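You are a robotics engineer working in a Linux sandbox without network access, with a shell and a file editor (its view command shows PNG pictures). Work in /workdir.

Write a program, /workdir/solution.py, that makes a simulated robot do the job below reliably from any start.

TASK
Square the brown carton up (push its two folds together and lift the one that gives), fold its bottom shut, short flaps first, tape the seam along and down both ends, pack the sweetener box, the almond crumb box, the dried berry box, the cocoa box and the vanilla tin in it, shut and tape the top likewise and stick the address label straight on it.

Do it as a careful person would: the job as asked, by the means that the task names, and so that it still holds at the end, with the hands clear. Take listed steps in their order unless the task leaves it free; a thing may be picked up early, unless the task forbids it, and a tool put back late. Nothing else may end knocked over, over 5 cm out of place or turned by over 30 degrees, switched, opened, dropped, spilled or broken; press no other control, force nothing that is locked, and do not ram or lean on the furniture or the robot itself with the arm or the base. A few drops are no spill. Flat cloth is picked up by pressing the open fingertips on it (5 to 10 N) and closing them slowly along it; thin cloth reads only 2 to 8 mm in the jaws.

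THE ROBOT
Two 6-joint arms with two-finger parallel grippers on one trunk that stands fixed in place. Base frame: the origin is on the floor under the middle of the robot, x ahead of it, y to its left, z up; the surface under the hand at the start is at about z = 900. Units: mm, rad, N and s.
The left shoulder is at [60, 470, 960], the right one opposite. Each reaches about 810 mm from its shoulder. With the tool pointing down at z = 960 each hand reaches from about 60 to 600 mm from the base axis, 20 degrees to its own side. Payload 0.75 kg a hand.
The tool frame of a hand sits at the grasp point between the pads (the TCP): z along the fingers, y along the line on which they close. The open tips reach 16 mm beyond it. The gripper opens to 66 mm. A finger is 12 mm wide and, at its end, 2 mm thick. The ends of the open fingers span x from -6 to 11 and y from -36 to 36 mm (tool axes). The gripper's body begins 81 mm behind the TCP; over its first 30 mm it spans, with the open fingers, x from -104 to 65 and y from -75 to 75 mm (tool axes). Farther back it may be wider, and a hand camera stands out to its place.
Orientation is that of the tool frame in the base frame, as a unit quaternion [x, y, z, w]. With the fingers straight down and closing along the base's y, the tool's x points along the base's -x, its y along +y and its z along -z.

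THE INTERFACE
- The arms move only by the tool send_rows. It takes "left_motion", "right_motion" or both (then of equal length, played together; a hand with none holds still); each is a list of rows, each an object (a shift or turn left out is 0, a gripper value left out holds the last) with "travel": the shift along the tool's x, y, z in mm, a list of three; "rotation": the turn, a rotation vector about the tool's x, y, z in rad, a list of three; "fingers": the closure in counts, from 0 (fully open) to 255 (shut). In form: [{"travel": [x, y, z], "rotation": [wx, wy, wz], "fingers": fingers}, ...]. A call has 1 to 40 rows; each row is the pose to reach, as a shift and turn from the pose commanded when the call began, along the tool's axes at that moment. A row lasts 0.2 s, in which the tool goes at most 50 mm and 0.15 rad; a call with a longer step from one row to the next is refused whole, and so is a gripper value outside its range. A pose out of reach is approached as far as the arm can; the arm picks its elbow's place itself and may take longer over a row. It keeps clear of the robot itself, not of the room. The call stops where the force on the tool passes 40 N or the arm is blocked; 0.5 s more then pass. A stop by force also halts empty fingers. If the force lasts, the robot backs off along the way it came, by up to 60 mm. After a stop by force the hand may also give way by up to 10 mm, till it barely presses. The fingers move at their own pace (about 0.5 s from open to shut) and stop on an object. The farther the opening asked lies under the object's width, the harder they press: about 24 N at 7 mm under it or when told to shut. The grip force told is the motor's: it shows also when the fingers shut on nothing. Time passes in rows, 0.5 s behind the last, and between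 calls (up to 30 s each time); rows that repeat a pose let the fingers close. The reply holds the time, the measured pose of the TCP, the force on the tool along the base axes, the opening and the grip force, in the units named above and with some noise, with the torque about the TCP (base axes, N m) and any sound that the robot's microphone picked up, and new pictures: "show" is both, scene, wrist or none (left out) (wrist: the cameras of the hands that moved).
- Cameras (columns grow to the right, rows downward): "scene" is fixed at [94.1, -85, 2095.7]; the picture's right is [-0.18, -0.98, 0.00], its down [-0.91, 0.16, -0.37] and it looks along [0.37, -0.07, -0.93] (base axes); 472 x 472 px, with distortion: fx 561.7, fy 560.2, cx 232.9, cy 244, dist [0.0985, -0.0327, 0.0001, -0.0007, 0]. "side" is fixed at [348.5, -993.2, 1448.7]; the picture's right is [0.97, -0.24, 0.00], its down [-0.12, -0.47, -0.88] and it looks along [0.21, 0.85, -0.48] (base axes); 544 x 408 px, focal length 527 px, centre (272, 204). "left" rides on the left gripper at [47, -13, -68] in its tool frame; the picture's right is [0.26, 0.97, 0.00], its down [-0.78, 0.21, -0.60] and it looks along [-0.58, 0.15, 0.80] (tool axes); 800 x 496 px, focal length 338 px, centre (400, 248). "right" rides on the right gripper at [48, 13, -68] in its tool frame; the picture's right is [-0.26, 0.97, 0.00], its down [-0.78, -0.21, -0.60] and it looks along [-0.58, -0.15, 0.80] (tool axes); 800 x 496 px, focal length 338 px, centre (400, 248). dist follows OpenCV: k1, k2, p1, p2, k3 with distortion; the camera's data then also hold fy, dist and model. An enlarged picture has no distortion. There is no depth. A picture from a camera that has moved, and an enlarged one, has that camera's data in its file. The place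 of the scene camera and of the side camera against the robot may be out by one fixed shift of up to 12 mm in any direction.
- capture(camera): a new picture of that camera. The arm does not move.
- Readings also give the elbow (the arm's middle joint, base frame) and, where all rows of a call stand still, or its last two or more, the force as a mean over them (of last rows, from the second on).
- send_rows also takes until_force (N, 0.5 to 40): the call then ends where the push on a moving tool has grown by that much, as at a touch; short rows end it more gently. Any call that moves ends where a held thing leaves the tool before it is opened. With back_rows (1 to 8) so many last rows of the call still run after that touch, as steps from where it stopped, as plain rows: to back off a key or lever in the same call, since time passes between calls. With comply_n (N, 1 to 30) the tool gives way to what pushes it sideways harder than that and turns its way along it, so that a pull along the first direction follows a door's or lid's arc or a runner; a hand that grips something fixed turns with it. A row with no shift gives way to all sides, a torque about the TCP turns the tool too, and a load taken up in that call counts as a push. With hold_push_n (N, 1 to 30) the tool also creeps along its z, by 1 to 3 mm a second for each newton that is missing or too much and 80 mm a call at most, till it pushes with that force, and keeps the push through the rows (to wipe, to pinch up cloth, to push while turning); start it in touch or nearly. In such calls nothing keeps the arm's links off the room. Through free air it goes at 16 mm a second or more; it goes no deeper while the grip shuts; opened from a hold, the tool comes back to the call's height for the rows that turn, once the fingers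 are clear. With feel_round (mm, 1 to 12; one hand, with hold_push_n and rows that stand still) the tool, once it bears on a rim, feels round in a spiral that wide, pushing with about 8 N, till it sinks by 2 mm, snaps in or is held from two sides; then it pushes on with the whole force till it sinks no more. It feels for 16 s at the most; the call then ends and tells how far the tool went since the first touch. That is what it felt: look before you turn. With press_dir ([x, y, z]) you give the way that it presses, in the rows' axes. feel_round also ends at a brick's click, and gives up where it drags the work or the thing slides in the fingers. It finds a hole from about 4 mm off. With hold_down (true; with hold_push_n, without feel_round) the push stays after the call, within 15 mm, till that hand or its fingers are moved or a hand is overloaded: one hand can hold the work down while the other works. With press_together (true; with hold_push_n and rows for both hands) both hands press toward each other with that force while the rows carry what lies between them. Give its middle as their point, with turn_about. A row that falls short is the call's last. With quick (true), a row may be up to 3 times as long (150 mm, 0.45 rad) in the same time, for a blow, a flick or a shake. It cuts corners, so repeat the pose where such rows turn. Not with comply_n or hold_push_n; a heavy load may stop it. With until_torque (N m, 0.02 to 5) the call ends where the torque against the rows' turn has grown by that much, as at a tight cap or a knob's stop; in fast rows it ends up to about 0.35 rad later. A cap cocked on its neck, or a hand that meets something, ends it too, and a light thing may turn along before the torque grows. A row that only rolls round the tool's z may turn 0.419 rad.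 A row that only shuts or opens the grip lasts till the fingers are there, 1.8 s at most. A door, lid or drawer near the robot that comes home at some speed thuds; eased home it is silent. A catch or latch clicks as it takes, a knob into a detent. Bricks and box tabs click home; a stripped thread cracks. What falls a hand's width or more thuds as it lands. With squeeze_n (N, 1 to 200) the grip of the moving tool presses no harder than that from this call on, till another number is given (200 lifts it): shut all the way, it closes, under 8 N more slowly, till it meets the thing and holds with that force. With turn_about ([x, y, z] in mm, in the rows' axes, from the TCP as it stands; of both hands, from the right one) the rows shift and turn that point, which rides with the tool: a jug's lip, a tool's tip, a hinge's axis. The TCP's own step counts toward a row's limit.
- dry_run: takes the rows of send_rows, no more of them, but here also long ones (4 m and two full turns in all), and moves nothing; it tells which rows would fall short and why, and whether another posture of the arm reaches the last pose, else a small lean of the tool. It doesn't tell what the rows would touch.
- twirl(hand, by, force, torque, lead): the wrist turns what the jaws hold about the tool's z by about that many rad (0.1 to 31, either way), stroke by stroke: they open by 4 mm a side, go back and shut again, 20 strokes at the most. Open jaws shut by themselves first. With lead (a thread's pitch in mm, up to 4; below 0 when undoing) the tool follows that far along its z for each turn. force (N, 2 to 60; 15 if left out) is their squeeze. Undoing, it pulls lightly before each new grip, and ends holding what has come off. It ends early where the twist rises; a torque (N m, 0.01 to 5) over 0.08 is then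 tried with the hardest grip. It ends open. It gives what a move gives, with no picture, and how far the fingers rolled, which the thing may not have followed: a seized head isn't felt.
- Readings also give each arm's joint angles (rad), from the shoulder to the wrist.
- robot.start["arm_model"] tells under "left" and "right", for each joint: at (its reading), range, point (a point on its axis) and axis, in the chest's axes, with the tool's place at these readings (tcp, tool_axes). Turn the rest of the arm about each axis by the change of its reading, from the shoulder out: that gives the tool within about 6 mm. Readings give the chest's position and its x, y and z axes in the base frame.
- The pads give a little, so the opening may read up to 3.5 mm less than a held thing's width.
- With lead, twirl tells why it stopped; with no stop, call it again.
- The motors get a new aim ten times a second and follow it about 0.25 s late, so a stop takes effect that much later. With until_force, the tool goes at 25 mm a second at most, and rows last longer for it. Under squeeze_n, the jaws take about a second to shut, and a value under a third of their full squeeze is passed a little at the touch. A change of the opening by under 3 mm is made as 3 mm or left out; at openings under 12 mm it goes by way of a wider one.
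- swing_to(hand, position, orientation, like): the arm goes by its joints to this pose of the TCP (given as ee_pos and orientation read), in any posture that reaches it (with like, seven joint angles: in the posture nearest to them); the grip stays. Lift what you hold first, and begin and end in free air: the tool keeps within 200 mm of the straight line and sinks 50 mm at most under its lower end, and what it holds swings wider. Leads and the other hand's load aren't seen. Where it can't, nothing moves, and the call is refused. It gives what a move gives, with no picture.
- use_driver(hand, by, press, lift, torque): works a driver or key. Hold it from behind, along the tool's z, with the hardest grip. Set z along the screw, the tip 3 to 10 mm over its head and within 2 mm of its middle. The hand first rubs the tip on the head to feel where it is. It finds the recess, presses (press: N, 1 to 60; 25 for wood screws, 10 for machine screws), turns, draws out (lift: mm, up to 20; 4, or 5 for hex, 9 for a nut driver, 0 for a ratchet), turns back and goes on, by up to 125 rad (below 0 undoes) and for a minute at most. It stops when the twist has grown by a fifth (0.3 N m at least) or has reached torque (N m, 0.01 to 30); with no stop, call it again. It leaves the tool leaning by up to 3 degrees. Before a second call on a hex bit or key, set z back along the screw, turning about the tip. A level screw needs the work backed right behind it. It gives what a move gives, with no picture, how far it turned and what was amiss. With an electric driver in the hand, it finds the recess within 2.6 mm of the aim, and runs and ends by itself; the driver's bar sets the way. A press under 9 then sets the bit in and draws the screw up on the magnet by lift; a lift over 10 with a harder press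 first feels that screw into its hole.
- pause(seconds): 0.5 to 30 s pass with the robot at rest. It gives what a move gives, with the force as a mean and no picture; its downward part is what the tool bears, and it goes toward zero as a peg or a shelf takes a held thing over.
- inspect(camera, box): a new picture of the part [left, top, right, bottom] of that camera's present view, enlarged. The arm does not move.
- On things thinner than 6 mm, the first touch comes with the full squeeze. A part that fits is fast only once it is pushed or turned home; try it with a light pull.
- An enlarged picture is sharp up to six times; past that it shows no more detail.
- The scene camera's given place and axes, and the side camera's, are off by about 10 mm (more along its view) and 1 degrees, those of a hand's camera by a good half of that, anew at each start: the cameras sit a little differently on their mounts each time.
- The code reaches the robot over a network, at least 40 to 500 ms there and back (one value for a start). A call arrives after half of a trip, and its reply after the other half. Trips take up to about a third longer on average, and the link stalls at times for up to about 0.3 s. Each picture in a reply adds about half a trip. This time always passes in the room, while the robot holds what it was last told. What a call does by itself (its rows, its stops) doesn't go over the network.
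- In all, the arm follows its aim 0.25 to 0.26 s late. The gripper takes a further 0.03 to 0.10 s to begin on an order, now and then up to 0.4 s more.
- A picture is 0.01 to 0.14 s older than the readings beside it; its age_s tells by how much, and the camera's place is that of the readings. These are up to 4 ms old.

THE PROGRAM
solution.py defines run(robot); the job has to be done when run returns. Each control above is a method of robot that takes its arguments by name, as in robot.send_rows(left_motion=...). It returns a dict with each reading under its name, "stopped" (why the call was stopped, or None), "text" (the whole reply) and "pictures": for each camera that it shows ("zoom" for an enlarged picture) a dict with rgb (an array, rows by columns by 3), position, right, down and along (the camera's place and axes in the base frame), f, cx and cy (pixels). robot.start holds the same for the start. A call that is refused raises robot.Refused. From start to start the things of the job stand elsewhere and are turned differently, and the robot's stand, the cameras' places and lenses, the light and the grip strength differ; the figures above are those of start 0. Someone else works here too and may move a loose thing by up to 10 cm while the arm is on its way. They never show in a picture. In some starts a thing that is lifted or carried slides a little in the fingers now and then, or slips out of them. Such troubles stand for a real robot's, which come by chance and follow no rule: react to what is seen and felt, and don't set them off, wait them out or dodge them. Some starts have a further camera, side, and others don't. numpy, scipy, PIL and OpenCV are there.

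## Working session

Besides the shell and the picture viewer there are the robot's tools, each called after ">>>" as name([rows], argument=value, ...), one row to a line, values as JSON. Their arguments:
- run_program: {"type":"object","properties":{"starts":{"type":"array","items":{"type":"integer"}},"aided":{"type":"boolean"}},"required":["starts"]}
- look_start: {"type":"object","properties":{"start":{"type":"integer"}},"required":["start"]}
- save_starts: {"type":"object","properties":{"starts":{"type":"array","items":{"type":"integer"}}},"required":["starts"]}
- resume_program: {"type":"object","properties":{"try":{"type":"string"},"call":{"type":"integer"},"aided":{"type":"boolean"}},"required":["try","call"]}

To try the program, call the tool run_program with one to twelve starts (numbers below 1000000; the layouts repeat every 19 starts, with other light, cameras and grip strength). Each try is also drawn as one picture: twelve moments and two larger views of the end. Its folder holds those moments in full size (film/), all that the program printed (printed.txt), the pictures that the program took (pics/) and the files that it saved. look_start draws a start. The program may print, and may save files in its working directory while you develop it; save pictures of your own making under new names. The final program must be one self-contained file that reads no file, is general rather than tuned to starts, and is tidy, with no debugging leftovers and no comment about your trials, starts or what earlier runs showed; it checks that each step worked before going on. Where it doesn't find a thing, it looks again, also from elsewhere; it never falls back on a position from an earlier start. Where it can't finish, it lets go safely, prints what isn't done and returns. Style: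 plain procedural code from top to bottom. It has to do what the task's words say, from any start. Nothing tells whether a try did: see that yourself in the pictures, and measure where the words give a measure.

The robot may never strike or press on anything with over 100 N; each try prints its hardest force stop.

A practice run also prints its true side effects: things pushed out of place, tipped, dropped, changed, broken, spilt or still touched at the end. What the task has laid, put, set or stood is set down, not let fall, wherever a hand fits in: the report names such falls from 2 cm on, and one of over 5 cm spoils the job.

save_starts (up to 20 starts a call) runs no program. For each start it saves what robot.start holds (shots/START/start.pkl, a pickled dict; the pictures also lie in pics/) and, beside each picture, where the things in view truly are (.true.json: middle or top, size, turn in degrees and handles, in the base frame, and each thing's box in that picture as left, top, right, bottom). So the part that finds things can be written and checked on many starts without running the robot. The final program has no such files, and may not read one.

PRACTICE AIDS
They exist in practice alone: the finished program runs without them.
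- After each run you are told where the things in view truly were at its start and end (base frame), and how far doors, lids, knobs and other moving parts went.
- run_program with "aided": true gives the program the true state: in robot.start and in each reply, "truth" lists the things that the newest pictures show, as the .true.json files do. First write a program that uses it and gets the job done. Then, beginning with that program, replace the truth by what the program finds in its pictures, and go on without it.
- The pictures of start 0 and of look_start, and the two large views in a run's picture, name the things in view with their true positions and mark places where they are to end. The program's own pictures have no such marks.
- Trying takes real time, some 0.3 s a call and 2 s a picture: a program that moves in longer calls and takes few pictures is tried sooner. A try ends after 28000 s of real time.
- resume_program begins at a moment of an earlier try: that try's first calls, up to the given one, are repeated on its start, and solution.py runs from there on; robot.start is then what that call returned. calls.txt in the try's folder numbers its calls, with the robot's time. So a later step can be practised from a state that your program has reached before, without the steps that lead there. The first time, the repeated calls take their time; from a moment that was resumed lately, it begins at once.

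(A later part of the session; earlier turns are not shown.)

```bash
cd /workdir; cat src/a_base.py
```

```text
"""Makes up the brown carton, packs it, tapes it and labels it.

Units are mm, degrees and seconds; joint angles are in rad.
A frame is (origin, axes). The carton's frame has its origin on the table under the
carton's middle, and the axes: across (away from the robot), along (to the left), up.
A hand's pose is (point between the fingertips, tool axes[, opening of the jaws[, force that it exerts]]).
"""
import itertools
import re

import cv2
import numpy as np
from scipy.optimize import least_squares
from scipy.spatial.transform import Rotation

S = {}  # the robot, its last readings and what is known of the scene


class Failed(Exception):
    """A step could not be done."""


# ---------------------------------------------------------------- geometry

def vec(*a):
    return np.array(a if len(a) > 1 else a[0], float)


X, Y, UP = np.eye(3)
norm = np.linalg.norm


def unit(v):
    return v / norm(v)


def sin(deg):
    return np.sin(np.radians(deg))


def cos(deg):
    return np.cos(np.radians(deg))


def rx(deg):
    c, s = cos(deg), sin(deg)
    return vec([1, 0, 0], [0, c, -s], [0, s, c])


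def ry(deg):
    c, s = cos(deg), sin(deg)
    return vec([c, 0, s], [0, 1, 0], [-s, 0, c])


def rz(deg):
    c, s = cos(deg), sin(deg)
    return vec([c, -s, 0], [s, c, 0], [0, 0, 1])


def rot(v):
    return Rotation.from_rotvec(v).as_matrix()


def rotvec(R):
    return Rotation.from_matrix(R).as_rotvec()


def heading(v):
    return np.degrees(np.arctan2(v[1], v[0]))


def wrap(deg, period=360):
    return (deg + period / 2) % period - period / 2


def aim(azimuth, dip, roll=0):
    """Tool axes for fingers that point that way; at roll 0 the jaws close level."""
    return rz(azimuth) @ ry(90 + dip) @ rz(roll)


def at(frame, *local):
    return frame[0] + frame[1] @ vec(*local)


def local(frame, p):
    return (p - frame[0]) @ frame[1]


# ---------------------------------------------------------------- the arms

SHOULDER = {'left': vec(60, 470, 960), 'right': vec(60, -470, 960)}
MIRROR = {'left': -1, 'right': 1}
UPPER_ARM, FOREARM, HAND, ELBOW_OFFSET = 305.94, 300.0, 216.0, 0.1974
TIP = 16.0       # fingertips beyond the TCP
REACH = 590.0    # shoulder to wrist
OPEN = 66.0
Q_LOW = vec(-3.02, -1.78, 0.06, -3.02, 0.03, -3.02)
Q_HIGH = vec(3.02, 1.19, 3.07, 3.02, 2.17, 3.02)
FRICTION = vec(.0045, .008, .008, .0024, .003, .005)  # how far each joint trails its command
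STIFFNESS = vec(75, 180, 180, 68, 45, 23) * 1000      # N mm a rad
NO_FORCE = np.zeros(3)
EMPTY = {'lever': np.zeros(3), 'weight': 0, 'centre': np.zeros(3)}  # where a hand presses, and its load


def forward(hand, q):
    """Fingertips, tool axes, elbow and wrist for six joint angles."""
    d, m = np.degrees(q), MIRROR[hand]
    base = rz(m * d[0])
    fore = base @ ry(d[1] + d[2])
    R = fore @ rz(m * d[3]) @ ry(d[4]) @ rz(m * d[5])
    elbow = SHOULDER[hand] + base @ ry(np.degrees(q[1] + ELBOW_OFFSET))[:, 2] * UPPER_ARM
    wrist = elbow + fore[:, 2] * FOREARM
    return wrist + R[:, 2] * HAND, R, elbow, wrist


def inverse(hand, p, R):
    """Joint angles for a pose, or None."""
    d, m = p - R[:, 2] * HAND - SHOULDER[hand], MIRROR[hand]
    far = norm(d)
    if not 60 < far < UPPER_ARM + FOREARM - 1:
        return None
    turn, lean = np.arctan2(d[1], d[0]), np.arccos(d[2] / far)
    a = np.arccos((UPPER_ARM**2 + far**2 - FOREARM**2) / (2 * UPPER_ARM * far))
    b = np.arccos((FOREARM**2 + far**2 - UPPER_ARM**2) / (2 * FOREARM * far))
    M = (rz(np.degrees(turn)) @ ry(np.degrees(lean + b))).T @ R
    q = vec(m * turn, lean - a - ELBOW_OFFSET, a + b + ELBOW_OFFSET,
            m * np.arctan2(M[1, 2], M[0, 2]), np.arccos(np.clip(M[2, 2], -1, 1)),
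            m * np.arctan2(M[2, 1], -M[2, 0]))
    return q if (q > Q_LOW).all() and (q < Q_HIGH).all() else None


def stretch(hand, p, R):
    return norm(p - R[:, 2] * HAND - SHOULDER[hand])


def reachable(hand, p, R, *_):
    return stretch(hand, p, R) <= REACH and inverse(hand, p, R) is not None


def within_reach(hand, p, R):
    """The tool axes, leaned about the fingertips as far as the arm's length demands."""
    if stretch(hand, p, R) <= REACH:
        return R
    d = p - SHOULDER[hand]
    allowed = np.arccos(np.clip((d @ d + HAND**2 - REACH**2) / (2 * HAND * norm(d)), -1, 1))
    return rot(unit(np.cross(R[:, 2], d)) * (np.arccos(R[:, 2] @ unit(d)) - allowed)) @ R


def sag(hand, q):
    """How far the joints give under the arm's own weight."""
    _, R, elbow, wrist = forward(hand, q)
    out = vec(np.cos(q[0]), MIRROR[hand] * np.sin(q[0]), 0)
    upper, fore = (elbow - SHOULDER[hand]) @ out / 300, (wrist - elbow) @ out / 300
    tool, moment = R[:, 2] @ out, np.cross(UP, R[:, 2])
    pitch_axis = R @ rz(-MIRROR[hand] * np.degrees(q[5]))[:, 1]
    return vec(0, .0164 * upper + .0097 * fore + .0047 * tool, .011 * fore - .002 * tool,
               .015 * MIRROR[hand] * moment @ unit(wrist - elbow), .005 * moment @ pitch_axis, 0)


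def give(hand, q, force, lever):
    """How far the joints give when a point of the tool exerts a force."""
    def point(angles):
        tip, R = forward(hand, angles)[:2]
        return tip + R @ lever

    if not force.any():
        return 0
    return vec([(point(q + step) - point(q)) @ force for step in np.eye(6) * 1e-4]) / 1e-4 / STIFFNESS


# ---------------------------------------------------------------- clearance

def hand_points(hand, opening):
    """Points on the hand's surface (x, y, z from the fingertips, radius) in tool axes."""
    points = []
    for side in (-1, 1):
        for back in (0, 12, 24, 36, 52, 68):
            wide, thick = 6 + .34 * back, 2 + .36 * back
            points += [(x, side * (opening / 2 + y), -back, 0)
                       for x in (-wide, 0, wide) for y in (0, thick)]
    points += [(x, y, z, 0) for x in (-22, 22) for y in range(-75, 76, 15) for z in (-94, -124)]
    points += [(x, y, z, 0) for x in (-104, -80, -55) for y in (-22, 0, 22) for z in (-114, -156)]
    points += [(55, 15 * MIRROR[hand], -92, 16), (35, 15 * MIRROR[hand], -102, 8)]
    return vec(points + [(0, 0, z, 35) for z in (-151, -181, -216)])


def block(centre, axes, size):
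    return vec(centre), axes, vec(size) / 2


def distance(points, thing):
    centre, axes, half = thing
    d = np.abs((points[:, :3] - centre) @ axes) - half
    return (norm(np.maximum(d, 0), axis=1) + np.minimum(d.max(1), 0) - points[:, 3]).min()


def clearance(hand, p, R, opening, things):
    """The least distance between the hand in that pose and some blocks."""
    points = hand_points(hand, opening)
    points[:, :3] = p + points[:, :3] @ R.T
    return min((distance(points, t) for t in things), default=99.)


# ---------------------------------------------------------------- motion

def note(reply):
    """Keeps the readings of a reply, and what was heard."""
    S['calls'] += 1  #D
    S['read'].update(reply)
    S['heard'] += [word.strip() for word in (reply.get('heard') or '').split(',') if word]
    dev_note(reply)  #D
    return reply


def where(hand):
    R = Rotation.from_quat(S['read'][hand + '_orientation']).as_matrix()
    return vec(S['read'][hand + '_ee_pos']) + R[:, 2] * TIP, R


def width(hand):
    return S['read'][hand + '_grip_width']


def goal(hand):
    return S[hand]['goal']


def lag(hand):
    """From where the fingertips, or the point of the tool that they hold, are told to be to where they are."""
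    return where(hand)[0] - goal(hand)[0] + (where(hand)[1] - goal(hand)[1]) @ S[hand]['lever']


def restart_arm(hand):
    """Takes a free arm's state from its readings."""
    q = np.delete(vec(S['read'][hand + '_joint angles']), 2)
    arm = S.setdefault(hand, {'goal': (None, None, width(hand)), **EMPTY})
    arm.update(goal=(*where(hand), arm['goal'][2], NO_FORCE), sent=forward(hand, q - sag(hand, q))[:2],
               q=q, slack=np.zeros(6), trim=np.zeros(6))


def in_full(pose, last):
    """A pose with the last opening and with no force, unless it gives them."""
    return (*pose, *(last[2], NO_FORCE)[len(pose) - 2:])


def between(a, b, t):
    """The pose at the share t of the way from a to b."""
    return (a[0] + (b[0] - a[0]) * t, a[1] @ rot(rotvec(a[1].T @ b[1]) * t),
            *(u + (v - u) * t for u, v in zip(a[2:], b[2:])))


def rows_needed(a, b, speed, spin):
    turn = np.degrees(norm(rotvec(a[1].T @ b[1])))
    harder = norm(b[3] - a[3]) if len(a) > 3 else 0
    return max(1, int(np.ceil(max(norm(b[0] - a[0]) / speed, turn / spin, harder / 1.5) - 1e-6)))


def commands(hand, path, keep_trim):
    """What to tell the arm so that it follows the path despite sag, friction and the force that it exerts."""
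    arm, out = dict(S[hand]), []
    for pose in path:
        p, R, opening, force = in_full(pose, arm['goal'])
        if not keep_trim:
            moved = norm(p - arm['goal'][0]) / 200 + norm(rotvec(R.T @ arm['goal'][1]))
            arm['trim'] = arm['trim'] * np.exp(-moved)
        R = within_reach(hand, p, R)
        aimed = p + arm['trim'][:3]
        q = inverse(hand, aimed, within_reach(hand, aimed, rot(arm['trim'][3:]) @ R))
        if q is None or np.abs(q - arm['q']).max() > 1.2:
            dev_reach(hand, p, R, q, arm['q'])  #D
            raise Failed(f'the {hand} hand cannot reach {p.round()}')
        arm['slack'] = np.clip(arm['slack'] + 2 * (q - arm['q']) / FRICTION, -1, 1)
        arm['q'], arm['goal'] = q, (p, R, opening, force)
        told = (q - sag(hand, q) + FRICTION * arm['slack'] + give(hand, q, force, arm['lever'])
                + give(hand, q, arm['weight'] * UP, arm['centre']))
        out.append((*forward(hand, told)[:2], opening))
    return out, arm


def row(start, pose):
    tcp, tcp0 = pose[0] - pose[1][:, 2] * TIP, start[0] - start[1][:, 2] * TIP
    return {'travel': ((tcp - tcp0) @ start[1]).tolist(),
            'rotation': rotvec(start[1].T @ pose[1]).tolist(),
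            'fingers': int(round(255 * (1 - np.clip(pose[2] / OPEN, 0, 1))))}


def play(paths, keep_trim=False, stops=3):
    """Runs equally long lists of poses, one for each moving hand. It goes on after so many stops."""
    planned = {h: commands(h, path, keep_trim) for h, path in paths.items()}
    dev_path(paths)  #D
    poses, places = {h: [(*S[h]['sent'], planned[h][0][0][2])] for h in paths}, []
    for place, step in enumerate(zip(*(planned[h][0] for h in paths))):
        n = max(rows_needed(poses[h][-1], pose, 46, 8.4) for h, pose in zip(paths, step))
        places += [place] * n
        for h, pose in zip(paths, step):
            last = poses[h][-1]
            poses[h] += [between(last, pose, k / n) for k in range(1, n + 1)]
    done, size = 0, int(np.ceil(len(places) / np.ceil(len(places) / 40)))
    while done < len(places):
        end = min(len(places), done + size)
        for h in paths:
            for k in range(done + 1, end + 1):
                if norm(rotvec(poses[h][done][1].T @ poses[h][k][1])) > 2.8:
                    end = min(end, k - 1)
        motion = {h + '_motion': [row(poses[h][done], pose) for pose in poses[h][done + 1:end + 1]]
                  for h in paths}
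        for h in paths:
            S[h] = {**planned[h][1], 'sent': poses[h][end][:2]}
        reply = note(S['robot'].send_rows(**motion))
        if reply.get('stopped'):
            found = re.search(r'row (\d+)', reply['stopped'])
            place = places[min(done + int(found[1]), end) - 1 if found else done]
            return go_on({h: path[place:] for h, path in paths.items()}, reply['stopped'], keep_trim, stops)
        if 'out of reach' in reply['text']:
            for h in paths:
                restart_arm(h)
            raise Failed('a pose was out of reach')
        done = end


def go_on(rest, why, keep_trim, stops):
    """Plays the rest of a motion after a stop, at which both hands' commands fell back to their readings."""
    length = len(next(iter(rest.values())))
    paths = {h: rest.get(h, [goal(h)] * length) for h in SHOULDER}
    for h in SHOULDER:
        trim = S[h]['trim']
        restart_arm(h)
        S[h].update(sent=where(h), trim=trim)
    slipped = 'left the tool' in why
    if not (slipped or stops):
        raise Failed('the arm was stopped')
    for h in SHOULDER:
        poses = [goal(h)] + [in_full(pose, goal(h)) for pose in paths[h]]
        paths[h] = [between(a, b, (k + 1) / n) for a, b, n in zip(poses, poses[1:], [5, 3, 2] + [1] * length)
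                    for k in range(n)]
    play(paths, keep_trim, stops - (not slipped))


def move(speed=30, spin=7, keep_trim=False, **ways):
    """Moves hands together through a pose or a list of poses, at mm and degrees a row."""
    ways = {h: way if isinstance(way, list) else [way] for h, way in ways.items()}
    paths, last = {h: [] for h in ways}, {h: goal(h) for h in ways}
    for i in range(max(map(len, ways.values()))):
        to = {h: in_full(way[min(i, len(way) - 1)], last[h]) for h, way in ways.items()}
        n = max(rows_needed(last[h], to[h], speed, spin) for h in ways)
        for h in ways:
            paths[h] += [between(last[h], to[h], k / n) for k in range(1, n + 1)]
        last = to
    play(paths, keep_trim)


def together(steps):
    """Each hand's list of poses, from steps that give a pose for each hand."""
    steps = list(steps)
    return {h: [step[h] for step in steps] for h in steps[0]}


def shifted(hand, offset):
    return goal(hand)[0] + offset, *goal(hand)[1:3]


def above(hand, pose, rise):
    """A pose that much higher, and nearer to the shoulder where the arm would be at full stretch."""
    p, R = pose[0] + rise * UP, pose[1]
    inward = unit((SHOULDER[hand] - p) * (1, 1, 0))
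    while stretch(hand, p, R) > max(REACH - rise / 4, 560):
        p = p + 2 * inward
    return p, R, *pose[2:3]


def lift_off(hand, rise, speed=18):
    """Takes the pressure off a hand, where it is, and raises it."""
    pose = where(hand)[0], *goal(hand)[1:3]
    move(speed=speed, **{hand: [above(hand, pose, up) for up in (4, 16, rise)]})


def jaws(hand, opening):
    """Opens or shuts the jaws and gives the width that they come to."""
    p, R, _, force = goal(hand)
    play({hand: [(p, R, opening, force)]}, True)
    return width(hand)


def wait(seconds):
    note(S['robot'].pause(seconds=seconds))


def settle(*hands, within=1.2):
    """Trims the commands until free hands are where they are told to be."""
    for _ in range(3):
        off = [h for h in hands if within < norm(lag(h)) < 25 + norm(S[h]['lever']) / 10]
        if not off:
            return
        for h in off:
            error = np.concatenate([where(h)[0] - goal(h)[0], rotvec(where(h)[1] @ goal(h)[1].T)])
            S[h]['trim'] = S[h]['trim'] - 0.8 * error
        play({h: [goal(h)] for h in off}, True)


def lower_until_stopped(hand, most, step=5):
    """Lowers a hand until it stays behind its command, and gives its fingertips' height."""
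    for _ in range(int(np.ceil(most / step))):
        move(speed=step, keep_trim=True, **{hand: shifted(hand, -step * UP)})
        if lag(hand)[2] > 4.5:
            return where(hand)[0][2]
    raise Failed(f'the {hand} hand met nothing below it')


def press_down(hand, newtons):
    """Presses on what is just under the fingertips, and gives their height."""
    for _ in range(3):
        p, R, opening, force = goal(hand)
        move(speed=6, keep_trim=True, **{hand: (p + UP * lag(hand)[2] * force.any(), R, opening, -newtons * UP)})
        if abs(lag(hand)[2]) < 4:
            break
    return where(hand)[0][2]


def joint_path(hand, pose):
    """Poses on the way to one far off, with the joints turning evenly."""
    p, R, opening, _ = in_full(pose, goal(hand))
    q0, q1 = S[hand]['q'], inverse(hand, p, within_reach(hand, p, R))
    if q1 is None:
        dev_reach(hand, p, R, q1, q0)  #D
        raise Failed(f'the {hand} hand cannot reach {p.round()}')
    n = int(np.abs(q1 - q0).max() / 0.15) + 2
    return [(*forward(hand, q0 + (q1 - q0) * k / n)[:2], opening) for k in range(1, n + 1)]


def swing(speed=44, **poses):
    """Brings hands to far poses through free air."""
    move(speed=speed, spin=8.2, **{h: joint_path(h, pose) for h, pose in poses.items()})
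```

```bash
cd /workdir; cat src/b_world.py src/d_steps.py
```

```text
# ---------------------------------------------------------------- the things

TABLE = 900.0
WALL, FLAP, CARD = 96.0, 72.0, 3.0
LONG_WALL, SHORT_WALL = 210.0, 145.0    # from fold to fold
HALF_LENGTH, HALF_WIDTH = 107.0, 74.0   # from the carton's middle to the middle of its walls
LID = {'bottom': 171.0, 'top': 101.0}   # height of that end of the carton while it is up
LONG_HINGE, SHORT_HINGE = -1.5, -5.5    # the hinges' heights against that
FLOOR = 7.0
FLAT_REACH = WALL / 2 + FLAP            # from the flat carton's middle line to its flaps' edges
FLAT_HALF = (LONG_WALL + SHORT_WALL) / 2

# Length, width and height of each item, and its place in the carton (across, along).
ITEMS = {'sweetener box': (vec(85, 48, 36), (31, -50)),
         'almond crumb box': (vec(85, 48, 36), (31, 50)),
         'dried berry box': (vec(62, 42, 34), (-36, -63)),
         'cocoa box': (vec(62, 42, 34), (-36, 63)),
         'vanilla tin': (vec(43, 43, 40), (-36, 0))}
BOARD = vec(300, 320, 14)
LABEL = vec(114, 76)
LABEL_HEIGHT = 89.0

# The tape gun's frame: x from the handle to the roller, z along the roller.
ROLL, ROLL_RADIUS = vec(37, 9, 0), 54.0
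ROLLER, ROLLER_RADIUS = vec(141.5, -50.4, 0), 12.0
HANDLE = vec(-42, -18.6, -21)
GUN_HEIGHT, GUN_WEIGHT = 29.0, 2.7
GUN_GIVE = 0.016   # degrees by which it turns in the fingers for each N mm


def flat_frame(x, y, azimuth, z=TABLE):
    return vec(x, y, z), rz(azimuth)


def standing(frame, size, *offset):
    """A block that stands on a frame's origin, or at an offset from it."""
    return block(at(frame, *(offset or (0, 0, 0))) + UP * size[2] / 2, frame[1], size)


def on_flap(half, hinge, angle, radius, outside=0):
    """Distance from the carton's middle, and height, of a point of a flap bent inward."""
    return (half - radius * sin(angle) + outside * cos(angle),
            hinge + radius * cos(angle) + outside * sin(angle))


def carton_blocks(end, short, long):
    """The carton's walls, and its upper flaps at these angles."""
    frame, blocks = S['carton'], []
    for turn, half, length, hinge, angle in ((0, HALF_WIDTH, HALF_LENGTH, LONG_HINGE, long),
                                             (90, HALF_LENGTH, HALF_WIDTH, SHORT_HINGE, short)):
        for axes in (frame[1] @ rz(turn), frame[1] @ rz(turn + 180)):
            top = LID[end] + hinge
            out, up = on_flap(half, top, angle, FLAP / 2)
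            blocks += [standing((frame[0], axes), (CARD, 2 * length, top), half, 0, 0),
                       block(at((frame[0], axes), out, 0, up), axes @ ry(-angle), (CARD, 2 * length, FLAP))]
    return blocks


def surroundings(but=None):
    """The table, the things behind the board and the things of the job beside the carton, as blocks."""
    behind = vec(S['board'][0][0] + BOARD[0] / 2 + 25, 0, TABLE), ry(30)
    return [block((S['edge'] + 500, 0, TABLE - 50), np.eye(3), (1000, 3000, 100)),
            block(at(behind, 50, 0, 150), behind[1], (100, 3000, 400)),
            standing(S['board'], BOARD),
            standing(S['label'], (120, 118, LABEL_HEIGHT), 26, 0, -LABEL_HEIGHT),
            block(S['label'][0], S['label'][1], (*LABEL, 4)),
            standing(S['gun'], (307, 125, 2 * GUN_HEIGHT), 0, 0, -GUN_HEIGHT),
            *(standing(S[name], size) for name, (size, _) in ITEMS.items() if name != but and name in S)]


# ---------------------------------------------------------------- helpers for the steps

PARK = {'left': (vec(200, 560, 1150), aim(30, 80)), 'right': (vec(200, -560, 1150), aim(-30, 80))}


def require(ok, trouble):
    if not ok:
        raise Failed(trouble)


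def holds(hand, size):
    return size - 4.5 < width(hand) < size + 3 and width(hand) > 1


def park(*hands):
    swing(**{h: PARK[h] for h in hands})


def back_off(hand, by, rise=0):
    """The pose that much farther back along the fingers, and higher."""
    return shifted(hand, -by * goal(hand)[1][:, 2] + rise * UP)


def moved_with(pose, old, new):
    """The pose of a hand that takes the frame old to new."""
    turn = new[1] @ old[1].T
    return new[0] + turn @ (pose[0] - old[0]), turn @ pose[1]


def plan_places():
    """Where the carton is squared and where it stands: right of the board, clear of the gun."""
    x = max(S['board'][0][0], 470)
    board_edge = S['board'][0][1] - BOARD[1] / 2
    gun_edge = S['gun'][0][1] + 63
    S['prying'] = max(455, S['edge'] + 165), min(board_edge - 18, -60)
    S['squaring'] = flat_frame(x - 35, min(board_edge - 62, 10), 0)
    S['creasing'] = flat_frame(x - 20, max(board_edge - 175, min(board_edge - 110, gun_edge + 270)), 0)
    centre = vec(x - 85, min(board_edge - 135, -170), TABLE)
    S['bench'] = centre, rz(heading(centre - SHOULDER['right']))
    S['packing'] = vec(centre[0], min(board_edge - 255, -240), TABLE), S['bench'][1]


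# ---------------------------------------------------------------- squaring the carton up

LIP, SLOT = 228.0, 185.0   # from the left fold: where the upper flap overhangs the lower, and where it is held
SKEW = -7                 # the right hand's turn in the plane of the flap that it holds


def at_flap(flat, along, depth, height, skew):
    """The open right hand with its lower fingertip that far in from the flat carton's near edge."""
    R = flat[1] @ aim(0, 32, -90) @ ry(skew)
    return at(flat, depth - FLAT_REACH, -along, height) - R[:, 1] * OPEN / 2, R, OPEN


def left_tip_at(points, azimuths):
    """The shut left hand with its fingertips at the first of some low points that leaves it room."""
    things, tilts = surroundings()[1:], [aim(*a) for a in itertools.product(azimuths, (58, 52, 47, 43), (0, 30, -30))]
    for point in points:
        rooms = [(clearance('left', point, R, 0, things), R) for R in tilts
                 if stretch('left', point + 15 * UP, R) < REACH - 2]
        room, R = max(rooms, key=lambda r: min(r[0], 16) - r[1][2, 2], default=(0, None))
        if room > 8:
            return point, R, 0


def prying_way(flat, skew, table=0):
    """Along the table to the lower flap's edge, up over it, and in under the upper flap."""
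    return [at_flap(flat, along, depth, table + height, turn) for along, depth, height, turn in (
        (LIP, -18, 4, skew), (LIP, -13, 1, skew), (LIP, 10, 1, skew), (LIP, 11, 4, skew), (LIP, 14, 7, skew),
        (LIP - 8, 21, 8, skew), (SLOT, 34, 10, SKEW))]


def plan_prying(flat):
    """The left hand's pose on the flat carton and the right hand's skew, if both hands get there."""
    def easy(p, R, _):
        q = inverse('right', p, R)
        return q is not None and q[4] > .25 and -2.6 < q[3] < 0 and stretch('right', p, R) > 190

    press = left_tip_at([at(flat, across, -along, 9) for along in (85, 70, 55, 42) for across in (-35, -85)],
                        range(-80, -29, 10))
    for skew in (-8, 0, 10, 20):
        if (press and at(flat, -18 - FLAT_REACH, -LIP, 0)[0] > S['edge'] + 8
                and all(easy(*pose) for pose in prying_way(flat, skew) + [at_flap(flat, LIP, -18, 110, skew)])):
            return press, skew


def touch_down(point):
    """Sets the shut right fingers down at a point, and gives their height there."""
    R = aim(heading(point - SHOULDER['right']), 82)
    swing(right=(point + 110 * UP, R, 0))
    move(speed=25, right=(point + 16 * UP, R))
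    settle('right')
    return lower_until_stopped('right', 35)


def turn_flat(flat):
    """Turns the flat carton straight by a push on one end of a long edge, where there is room for that."""
    middle, angle, pushes = at(flat, 0, -FLAT_HALF, 0), -4 - heading(flat[1][:, 0]), []
    for side, offset in itertools.product((1, -1), (155, 130, 105)):
        arm = flat[1] @ vec(-side * (FLAT_REACH + 7), -side * np.sign(angle) * offset, 0)
        travel = side * flat[1][:, 0] * np.radians(abs(angle)) * 115**2 / offset
        way = [middle + t * rz(t * angle / 2) @ travel + rz(t * angle) @ arm for t in np.linspace(0, 1, 5)]
        way.insert(0, way[0] - 16 * unit(travel))
        poses = [(p + 5 * UP, aim(heading(p - SHOULDER['right']), 82), 0) for p in way]
        if way[0][0] > S['edge'] + 10 and all(
                reachable('right', *p) and clearance('right', *p, surroundings()[1:]) > 14 for p in poses):
            pushes.append((abs((middle + travel)[0] - S['prying'][0]), way, middle + travel))
    if not pushes:
        return None
    _, way, middle = min(pushes, key=lambda push: push[0])
    print('shove', way[0], way[-1], angle)  #D
    height = touch_down(way[0]) + 3 - TABLE
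    R = goal('right')[1]
    move(speed=9, right=[(p + height * UP, R) for p in way])
    move(speed=25, right=[(way[-1] + 8 * unit(way[0] - way[1]) + up * UP, R) for up in (14, 130)])
    return middle + FLAT_HALF * rz(-4)[:, 1], rz(-4)


def beside_board(flat, x):
    """The flat carton with its middle at x, and as near to the board as it fits."""
    y = S['prying'][1] - FLAT_REACH * abs(flat[1][1, 0])
    return vec(x + FLAT_HALF * flat[1][0, 1], y, TABLE), flat[1]


def drag_flat(flat, target):
    """Presses on the flat carton's middle and slides it along."""
    print('shove drag', flat[0], target[0], heading(flat[1][:, 0]))  #D
    touch_down(at(flat, 0, -FLAT_HALF, 11))
    end = where('right')[0] + target[0] - flat[0]
    for _ in range(3):
        rest = (end - where('right')[0]) * (1, 1, 0)
        if norm(rest) > 3:
            move(speed=10, keep_trim=True, right=shifted('right', rest))
    lift_off('right', 120)
    return target


def pinch_upper_layer():
    """Holds the flat carton down, slides a finger between its layers and takes the upper long flap."""
    expected = None
    for _ in range(8):
        flat = see_flat(expected)
        plan = plan_prying(flat)
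        if plan is None:
            target = beside_board(flat, S['prying'][0])
            if abs(heading(flat[1][:, 0]) + 4) < 6 or plan_prying((target[0] - 6 * Y, target[1])):
                expected = drag_flat(flat, target)
            else:
                expected = turn_flat(flat) or drag_flat(flat, beside_board(flat, S['edge'] + 215))
            park('right')
            continue
        (point, R, _), skew = plan
        swing(left=above('left', (point, R, 0), 120), right=at_flap(flat, LIP, -18, 110, skew))
        move(speed=22, left=(point + 14 * UP, R), right=at_flap(flat, LIP, -18, 18, skew))
        settle('left', 'right')
        move(speed=8, keep_trim=True, left=[(point, R), (point, R, 0, -9 * UP)])
        lower_until_stopped('right', 38)
        tip, R = where('right')
        table = (tip + R[:, 1] * OPEN / 2)[2] - TABLE
        rep('left', 'press'); rep('right', 'table %.1f' % table); cart()  #D
        move(speed=4, keep_trim=True, right=prying_way(flat, skew, table))
        rep('right', 'in'); cart()  #D
        shut_slowly('right')
        rep('right', 'pinch'); cart()  #D
        held = holds('right', CARD)
        if not held:
            jaws('right', OPEN)
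            move(speed=10, right=[at_flap(flat, LIP, -30, table + 8, skew), at_flap(flat, LIP, -30, 110, skew)])
        if held:
            move(speed=6, right=shifted('right', -12 * UP))
        lift_off('left', 120)
        if held:
            return see_flat(flat)
        park('left', 'right')
    raise Failed('the upper layer of the flat carton could not be pinched')


def shut_slowly(hand):
    p, R, opening, _ = goal(hand)
    play({hand: [(p, R, opening * t) for t in np.linspace(1, 0, 8)[1:]]}, True)


def push_folds_together(flat):
    """Holds the left fold while the upper layer, with the right fold, is lifted and pushed at it."""
    move(speed=10, spin=2.5, right=moved_with(goal('right'), flat, S['squaring']))
    cart('placed')  #D
    along = S['squaring'][1][:, 1]
    stop = left_tip_at([at(S['squaring'], across, -15, 9) for across in (-30, -42, -60, -80)], (-75, -65, -55))
    require(stop, 'the left hand does not reach the left fold')
    point, R, _ = stop
    swing(left=above('left', stop, 110))
    move(speed=20, left=(point + 18 * UP, R))
    settle('left')
    move(speed=6, keep_trim=True, left=[(point, R), (point, R, 0, -8 * UP)])
    rep('left', 'stop'); cart()  #D
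    start, held = goal('right')[:2]

    def opened(angle, wall):
        outward = along * sin(wall) + UP * cos(wall)
        return {'right': (start + SHORT_WALL * (along * (1 - cos(angle)) + UP * sin(angle)), held),
                'left': (point + 17 * (along * (1 - cos(wall)) + UP * sin(wall)) + 4 * (outward - UP), R, 0,
                         -(8 - wall / 20) * unit(outward + UP))}

    move(speed=8, keep_trim=True, **together(opened(a, 0.85 * a) for a in range(12, 73, 12)))
    wait(6)
    rep('right', 'arc'); rep('left'); cart()  #D
    require(holds('right', CARD), 'the carton slipped from the fingers')
    move(speed=10, keep_trim=True, **together(opened(a, a) for a in (56, 40)))
    move(speed=12, left=above('left', (where('left')[0] + 12 * along, R, 0), 20),
         right=shifted('right', -35 * along + 15 * UP))
    cart('sprung')  #D
    lift_off('left', 110)
    park('left')


def crease_corners():
    """Leans the open tube on its left fold and bends it past square, so that it stays square."""
    def leaning(angle, roll, lift=0):
        frame = S['creasing'][0] + (lift + 1) * UP, rx(-roll)
        return (at(frame, -82, SHORT_WALL * (1 - cos(angle)) - SLOT, SHORT_WALL * sin(angle) + 6),
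                frame[1] @ aim(0, 10, -90) @ ry(SKEW))

    for _ in range(3):
        move(speed=20, spin=5, right=leaning(40, 60, 35))
        cart('leaning')  #D
        move(speed=11, spin=3.5, right=[leaning(*a) for a in (
            (40, 60), (55, 60), (75, 55), (95, 40), (115, 22), (130, 8), (149, 3))])
        wait(8)
        rep('right', 'over'); cart()  #D
        bent = lag('right')[2] < 26
        move(speed=12, right=[leaning(115, 4), leaning(90, 4, 10), leaning(90, 0, 50)])
        cart('hang')  #D
        require(holds('right', CARD), 'the carton slipped from the fingers')
        if bent:
            return
    raise Failed('the carton would not bend square')


def stand_bottom_up():
    """Turns the tube's near end up and stands it as near to its place as the arm reaches."""
    centre, axes = S['bench']

    def holding(back, lift, dip, along=60):
        return (at((centre, axes), SHORT_WALL / 2 - back, along, LID['bottom'] + 33 + lift),
                axes @ aim(0, dip, -90) @ ry(SKEW))

    while not reachable('right', *holding(8, 20, 88, 68)):
        centre = centre - 5 * axes[:, 0]
    p, R = goal('right')[:2]
    high = vec(p[0], (p[1] + holding(0, 0, 0)[0][1]) / 2, 1200)
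    move(speed=25, spin=5, right=[(high - 40 * UP, aim(5, 20, -90) @ ry(SKEW)),
                                  (high, aim(20, 50, -90) @ ry(SKEW)), holding(60, 85, 72)])
    cart('up')  #D
    move(speed=9, spin=3, right=[holding(40, 48, 80), holding(16, 28, 86), holding(8, 20, 88)])
    lower_until_stopped('right', 45, 4)
    rep('right', 'stood'); cart()  #D
    move(speed=5, right=[(where('right')[0] + shift * axes[:, 1], goal('right')[1]) for shift in (0, 8)])
    jaws('right', 22)
    move(speed=12, right=back_off('right', 55))
    cart('free')  #D
    S['carton'] = centre, axes
    park('right')


def holding_short_flap(end, side, across, angle=0, radius=52):
    out, up = on_flap(HALF_LENGTH, LID[end] + SHORT_HINGE, angle, radius)
    return at(S['carton'], across, side * out, up), S['carton'][1] @ rx(side * angle) @ aim(0, 82)


def pinch_short_flap(end, side, across):
    swing(right=(*holding_short_flap(end, side, across, 0, 108), 44))
    settle('right')
    move(speed=12, right=holding_short_flap(end, side, across))
    jaws('right', 0)
    return holds('right', CARD)


def drag_to(place):
    move(speed=9, spin=2.5, right=moved_with(goal('right'), S['carton'], place))
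    S['carton'] = place


def bring_to(place, long, within=16):
    """Finds the carton, top up, and if need be drags it to a place by a short flap."""
    for _ in range(3):
        S['carton'] = carton = see_carton('top', 0, long)
        turn = wrap(heading(carton[1][:, 0]) - heading(place[1][:, 0]))
        if norm(carton[0] - place[0]) < within and abs(turn) < within / 3:
            return
        if pinch_short_flap('top', -1, 0):
            drag_to(place)
        jaws('right', 30)
        move(speed=15, right=shifted('right', 55 * UP))
        park('right')
    raise Failed('the carton could not be brought to its place')


def square_up():
    push_folds_together(pinch_upper_layer())
    crease_corners()
    stand_bottom_up()


# ---------------------------------------------------------------- folding flaps

SPLAY = 35   # how far the top's long flaps rest outward while the carton is packed


def on_short_flap(end, side, angle, radius, opening=OPEN):
    """The right hand, upright, with its inner fingertip on a short flap and its outer one off the carton."""
    out, up = on_flap(HALF_LENGTH, LID[end] + SHORT_HINGE, angle, radius, 1.5)
    return at(S['carton'], 20, side * (out + opening / 2), up), S['carton'][1] @ aim(0, 80), opening


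def squeeze_short_flap(end, side):
    """Squeezes a pressed-in short flap toward its wall: it springs back by two fifths of its bend."""
    squeeze = [on_short_flap(end, side, 130 + 22 * t, 42, OPEN - 45 * t) for t in np.linspace(0, 1, 8)]
    move(speed=7, right=[on_short_flap(end, side, a, r) for a, r in ((90, 46), (112, 43), (130, 42))])
    cart('130')  #D
    play({'right': squeeze})
    wait(9)
    rep('right', 'squeezed'); cart()  #D
    play({'right': squeeze[::-2] + squeeze[:1]})
    move(speed=15, right=[on_short_flap(end, side, *a) for a in ((105, 42), (80, 42), (35, 100), (20, 108))])
    cart('free')  #D


def bend_short_flap(side):
    """Pinches one of the bottom's short flaps, draws the carton to its place by it, and bends it half way in."""
    for _ in range(3):
        S['carton'] = see_carton('bottom', 0, 0)
        bent = pinch_short_flap('bottom', side, 22)
        if bent:
            drag_to(S['bench'])
            move(speed=8, spin=4, right=[holding_short_flap('bottom', side, 22, a) for a in range(10, 51, 10)])
            wait(3)
            rep('right', 'bent'); cart()  #D
            bent = width('right') < 8
            move(speed=9, spin=5, right=[holding_short_flap('bottom', side, 22, a) for a in (40, 28 * bent)])
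        jaws('right', 26)
        move(speed=15, right=back_off('right', 60))
        cart('free')  #D
        park('right')
        if bent:
            return
    raise Failed('a short flap would not bend')


def push_short_flaps_in(end):
    """Pushes both short flaps in at once, so that the light carton stays where it is."""
    def left(angle, radius, outside=4):
        out, up = on_flap(HALF_LENGTH, LID[end] + SHORT_HINGE, angle, radius, outside)
        force = S['carton'][1] @ vec(0, -cos(angle), -sin(angle)) * max(0, angle - 25) / 25
        return at(S['carton'], 20, out, up), S['carton'][1] @ aim(-90, 37, 90), 0, force

    def right(angle, radius, outside=0):
        p, R, opening = on_short_flap(end, -1, angle, radius)
        return p - outside * S['carton'][1][:, 1], R, opening

    swing(left=left(0, 110, 70), right=right(0, 110, 10))
    move(speed=20, left=left(10, 54, 14), right=right(10, 54, 12))
    settle('left', 'right')
    cart('ready')  #D
    angles = range(20, 81, 10)
    move(speed=6, left=[left(a, 54 - a / 15) for a in angles],
         right=[right(a, 54 - a / 15, max(0, 7 - a / 4)) for a in angles])
    cart('80')  #D
    move(speed=6, left=left(100, 47), right=right(90, 46))
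    rep('left', 'in')  #D
    squeeze_short_flap(end, -1)
    move(speed=15, left=[left(80, 47)[:3], left(50, 50)[:3], left(20, 70, 70)])
    park('left', 'right')


def on_long_flap(end, hand, angle, outside, along=66):
    """A shut hand with its fingertips on its long flap: the left on the far one, the right on the near one."""
    out, up = on_flap(HALF_WIDTH, LID[end] + LONG_HINGE, angle, 56, outside)
    R = aim(-102, 36) if hand == 'left' else aim(30, 45)
    return at(S['carton'], -MIRROR[hand] * out, along, up), S['carton'][1] @ R, 0


def pushing_long_flap(end, hand, angle, along=66, more=0):
    """The same, bearing the force with which the flap springs back."""
    inward = S['carton'][1] @ vec(MIRROR[hand] * cos(angle), 0, -sin(angle))
    return *on_long_flap(end, hand, angle, 7 - max(angle, 0) / 18, along), inward * (max(angle, 0) / 14 + more)


def beside_long_flap(end, hand, angle, along=66):
    p, R, _ = on_long_flap(end, hand, angle, 40, along)
    return p - 50 * R[:, 2] + 45 * UP, R, 0


def crease_long_flaps(end, along=66):
    """Holds the shut long flaps down for a while and lets them spring back."""
    move(keep_trim=True, **{h: pushing_long_flap(end, h, 90, along, 3) for h in SHOULDER})
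    wait(4)
    rep('left', 'held'); rep('right'); cart()  #D
    move(speed=14, **{h: [on_long_flap(end, h, *a, along) for a in ((88, 3), (70, 8), (50, 14), (40, 45))]
                      for h in SHOULDER})
    cart('gable')  #D
    move(**{h: back_off(h, 40, 40) for h in SHOULDER})
    park('left', 'right')


def fold_bottom():
    """Folds the short flaps, then the long ones, each while the other hand keeps the light carton in place."""
    for side in (1, -1):
        bend_short_flap(side)
    S['carton'] = see_carton('bottom', 25, 0)
    push_short_flaps_in('bottom')
    S['carton'] = see_carton('bottom', 80, 0)
    swing(right=on_short_flap('bottom', 1, 35, 110))
    move(speed=20, right=on_short_flap('bottom', 1, 48, 50))
    settle('right')
    move(speed=7, right=on_short_flap('bottom', 1, 70, 47))
    squeeze_short_flap('bottom', 1)
    park('right')
    ckpt('short')  #D
    S['carton'] = carton = see_carton('bottom', 90, 0)

    def backing(gap, rise=0, angle=0):
        return (at(carton, -HALF_WIDTH - CARD / 2 - gap, 60, LID['bottom'] - 16 + rise), carton[1] @ aim(0, 40), 50,
                carton[1][:, 0] * angle / 14 * cos(angle))

    swing(left=beside_long_flap('bottom', 'left', 0), right=backing(60, 110))
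    move(speed=20, left=on_long_flap('bottom', 'left', 0, 28), right=backing(22))
    settle('left', 'right')
    move(speed=6, right=backing(0))
    move(speed=7, left=[pushing_long_flap('bottom', 'left', a) for a in range(0, 91, 10)],
         right=[backing(0, 0, a) for a in range(0, 91, 10)])
    move(left=pushing_long_flap('bottom', 'left', 90, more=6))
    rep('left', 'far'); rep('right'); cart()  #D
    move(speed=20, right=[backing(25), on_long_flap('bottom', 'right', 0, 28)])
    move(speed=7, right=[pushing_long_flap('bottom', 'right', a) for a in range(0, 91, 10)])
    rep('left', 'shut'); rep('right'); cart()  #D
    crease_long_flaps('bottom')


def fold_top():
    """Presses the short flaps down to the items, and holds them down till a long flap lies over them."""
    for side in (-1, 1):
        S['carton'] = see_carton('top', 0, -SPLAY)
        p, R, _ = on_short_flap('top', side, 0, 54)
        outside = side * 22 * S['carton'][1][:, 1]
        swing(right=(p + outside + 60 * UP, R, OPEN))
        move(speed=20, right=(p + outside, R))
        settle('right')
        move(speed=7, right=[on_short_flap('top', side, a, 54 - a / 11) for a in (0, 20, 40, 60, 80, 100, 120, 142)])
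        wait(8)
        rep('right', 'pressed'); cart()  #D
        move(speed=15, right=[on_short_flap('top', side, *a) for a in ((105, 42), (80, 42), (35, 100), (20, 118))])
        cart('free')  #D
        park('right')
    ckpt('topshort')  #D
    S['carton'] = carton = see_carton('top', 81, -SPLAY)
    between_flaps, R, along = at(carton, -12, 0, LID['top'] + SHORT_HINGE), carton[1] @ aim(0, 77), 50
    swing(right=(between_flaps + 100 * UP, R, OPEN), left=beside_long_flap('top', 'left', -SPLAY, along))
    move(speed=20, right=(between_flaps + 30 * UP, R), left=on_long_flap('top', 'left', -SPLAY, 35, along))
    settle('left', 'right')
    move(speed=6, right=(between_flaps - 14 * UP, R))
    rep('right', 'wedge'); cart()  #D
    move(speed=7, left=[pushing_long_flap('top', 'left', a, along) for a in range(-SPLAY, 58, 10)])
    rep('left', 'far'); cart()  #D
    move(speed=15, right=back_off('right', 110))
    cart('alone')  #D
    move(right=[beside_long_flap('top', 'right', -SPLAY, along), on_long_flap('top', 'right', -SPLAY, 35, along)])
    settle('right')
    move(speed=7, right=[pushing_long_flap('top', 'right', a, along) for a in range(-SPLAY, 58, 10)])
    cart('near')  #D
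    move(speed=7, **{h: [pushing_long_flap('top', h, a, along) for a in (66, 78, 90)] for h in SHOULDER})
    crease_long_flaps('top', along)
```

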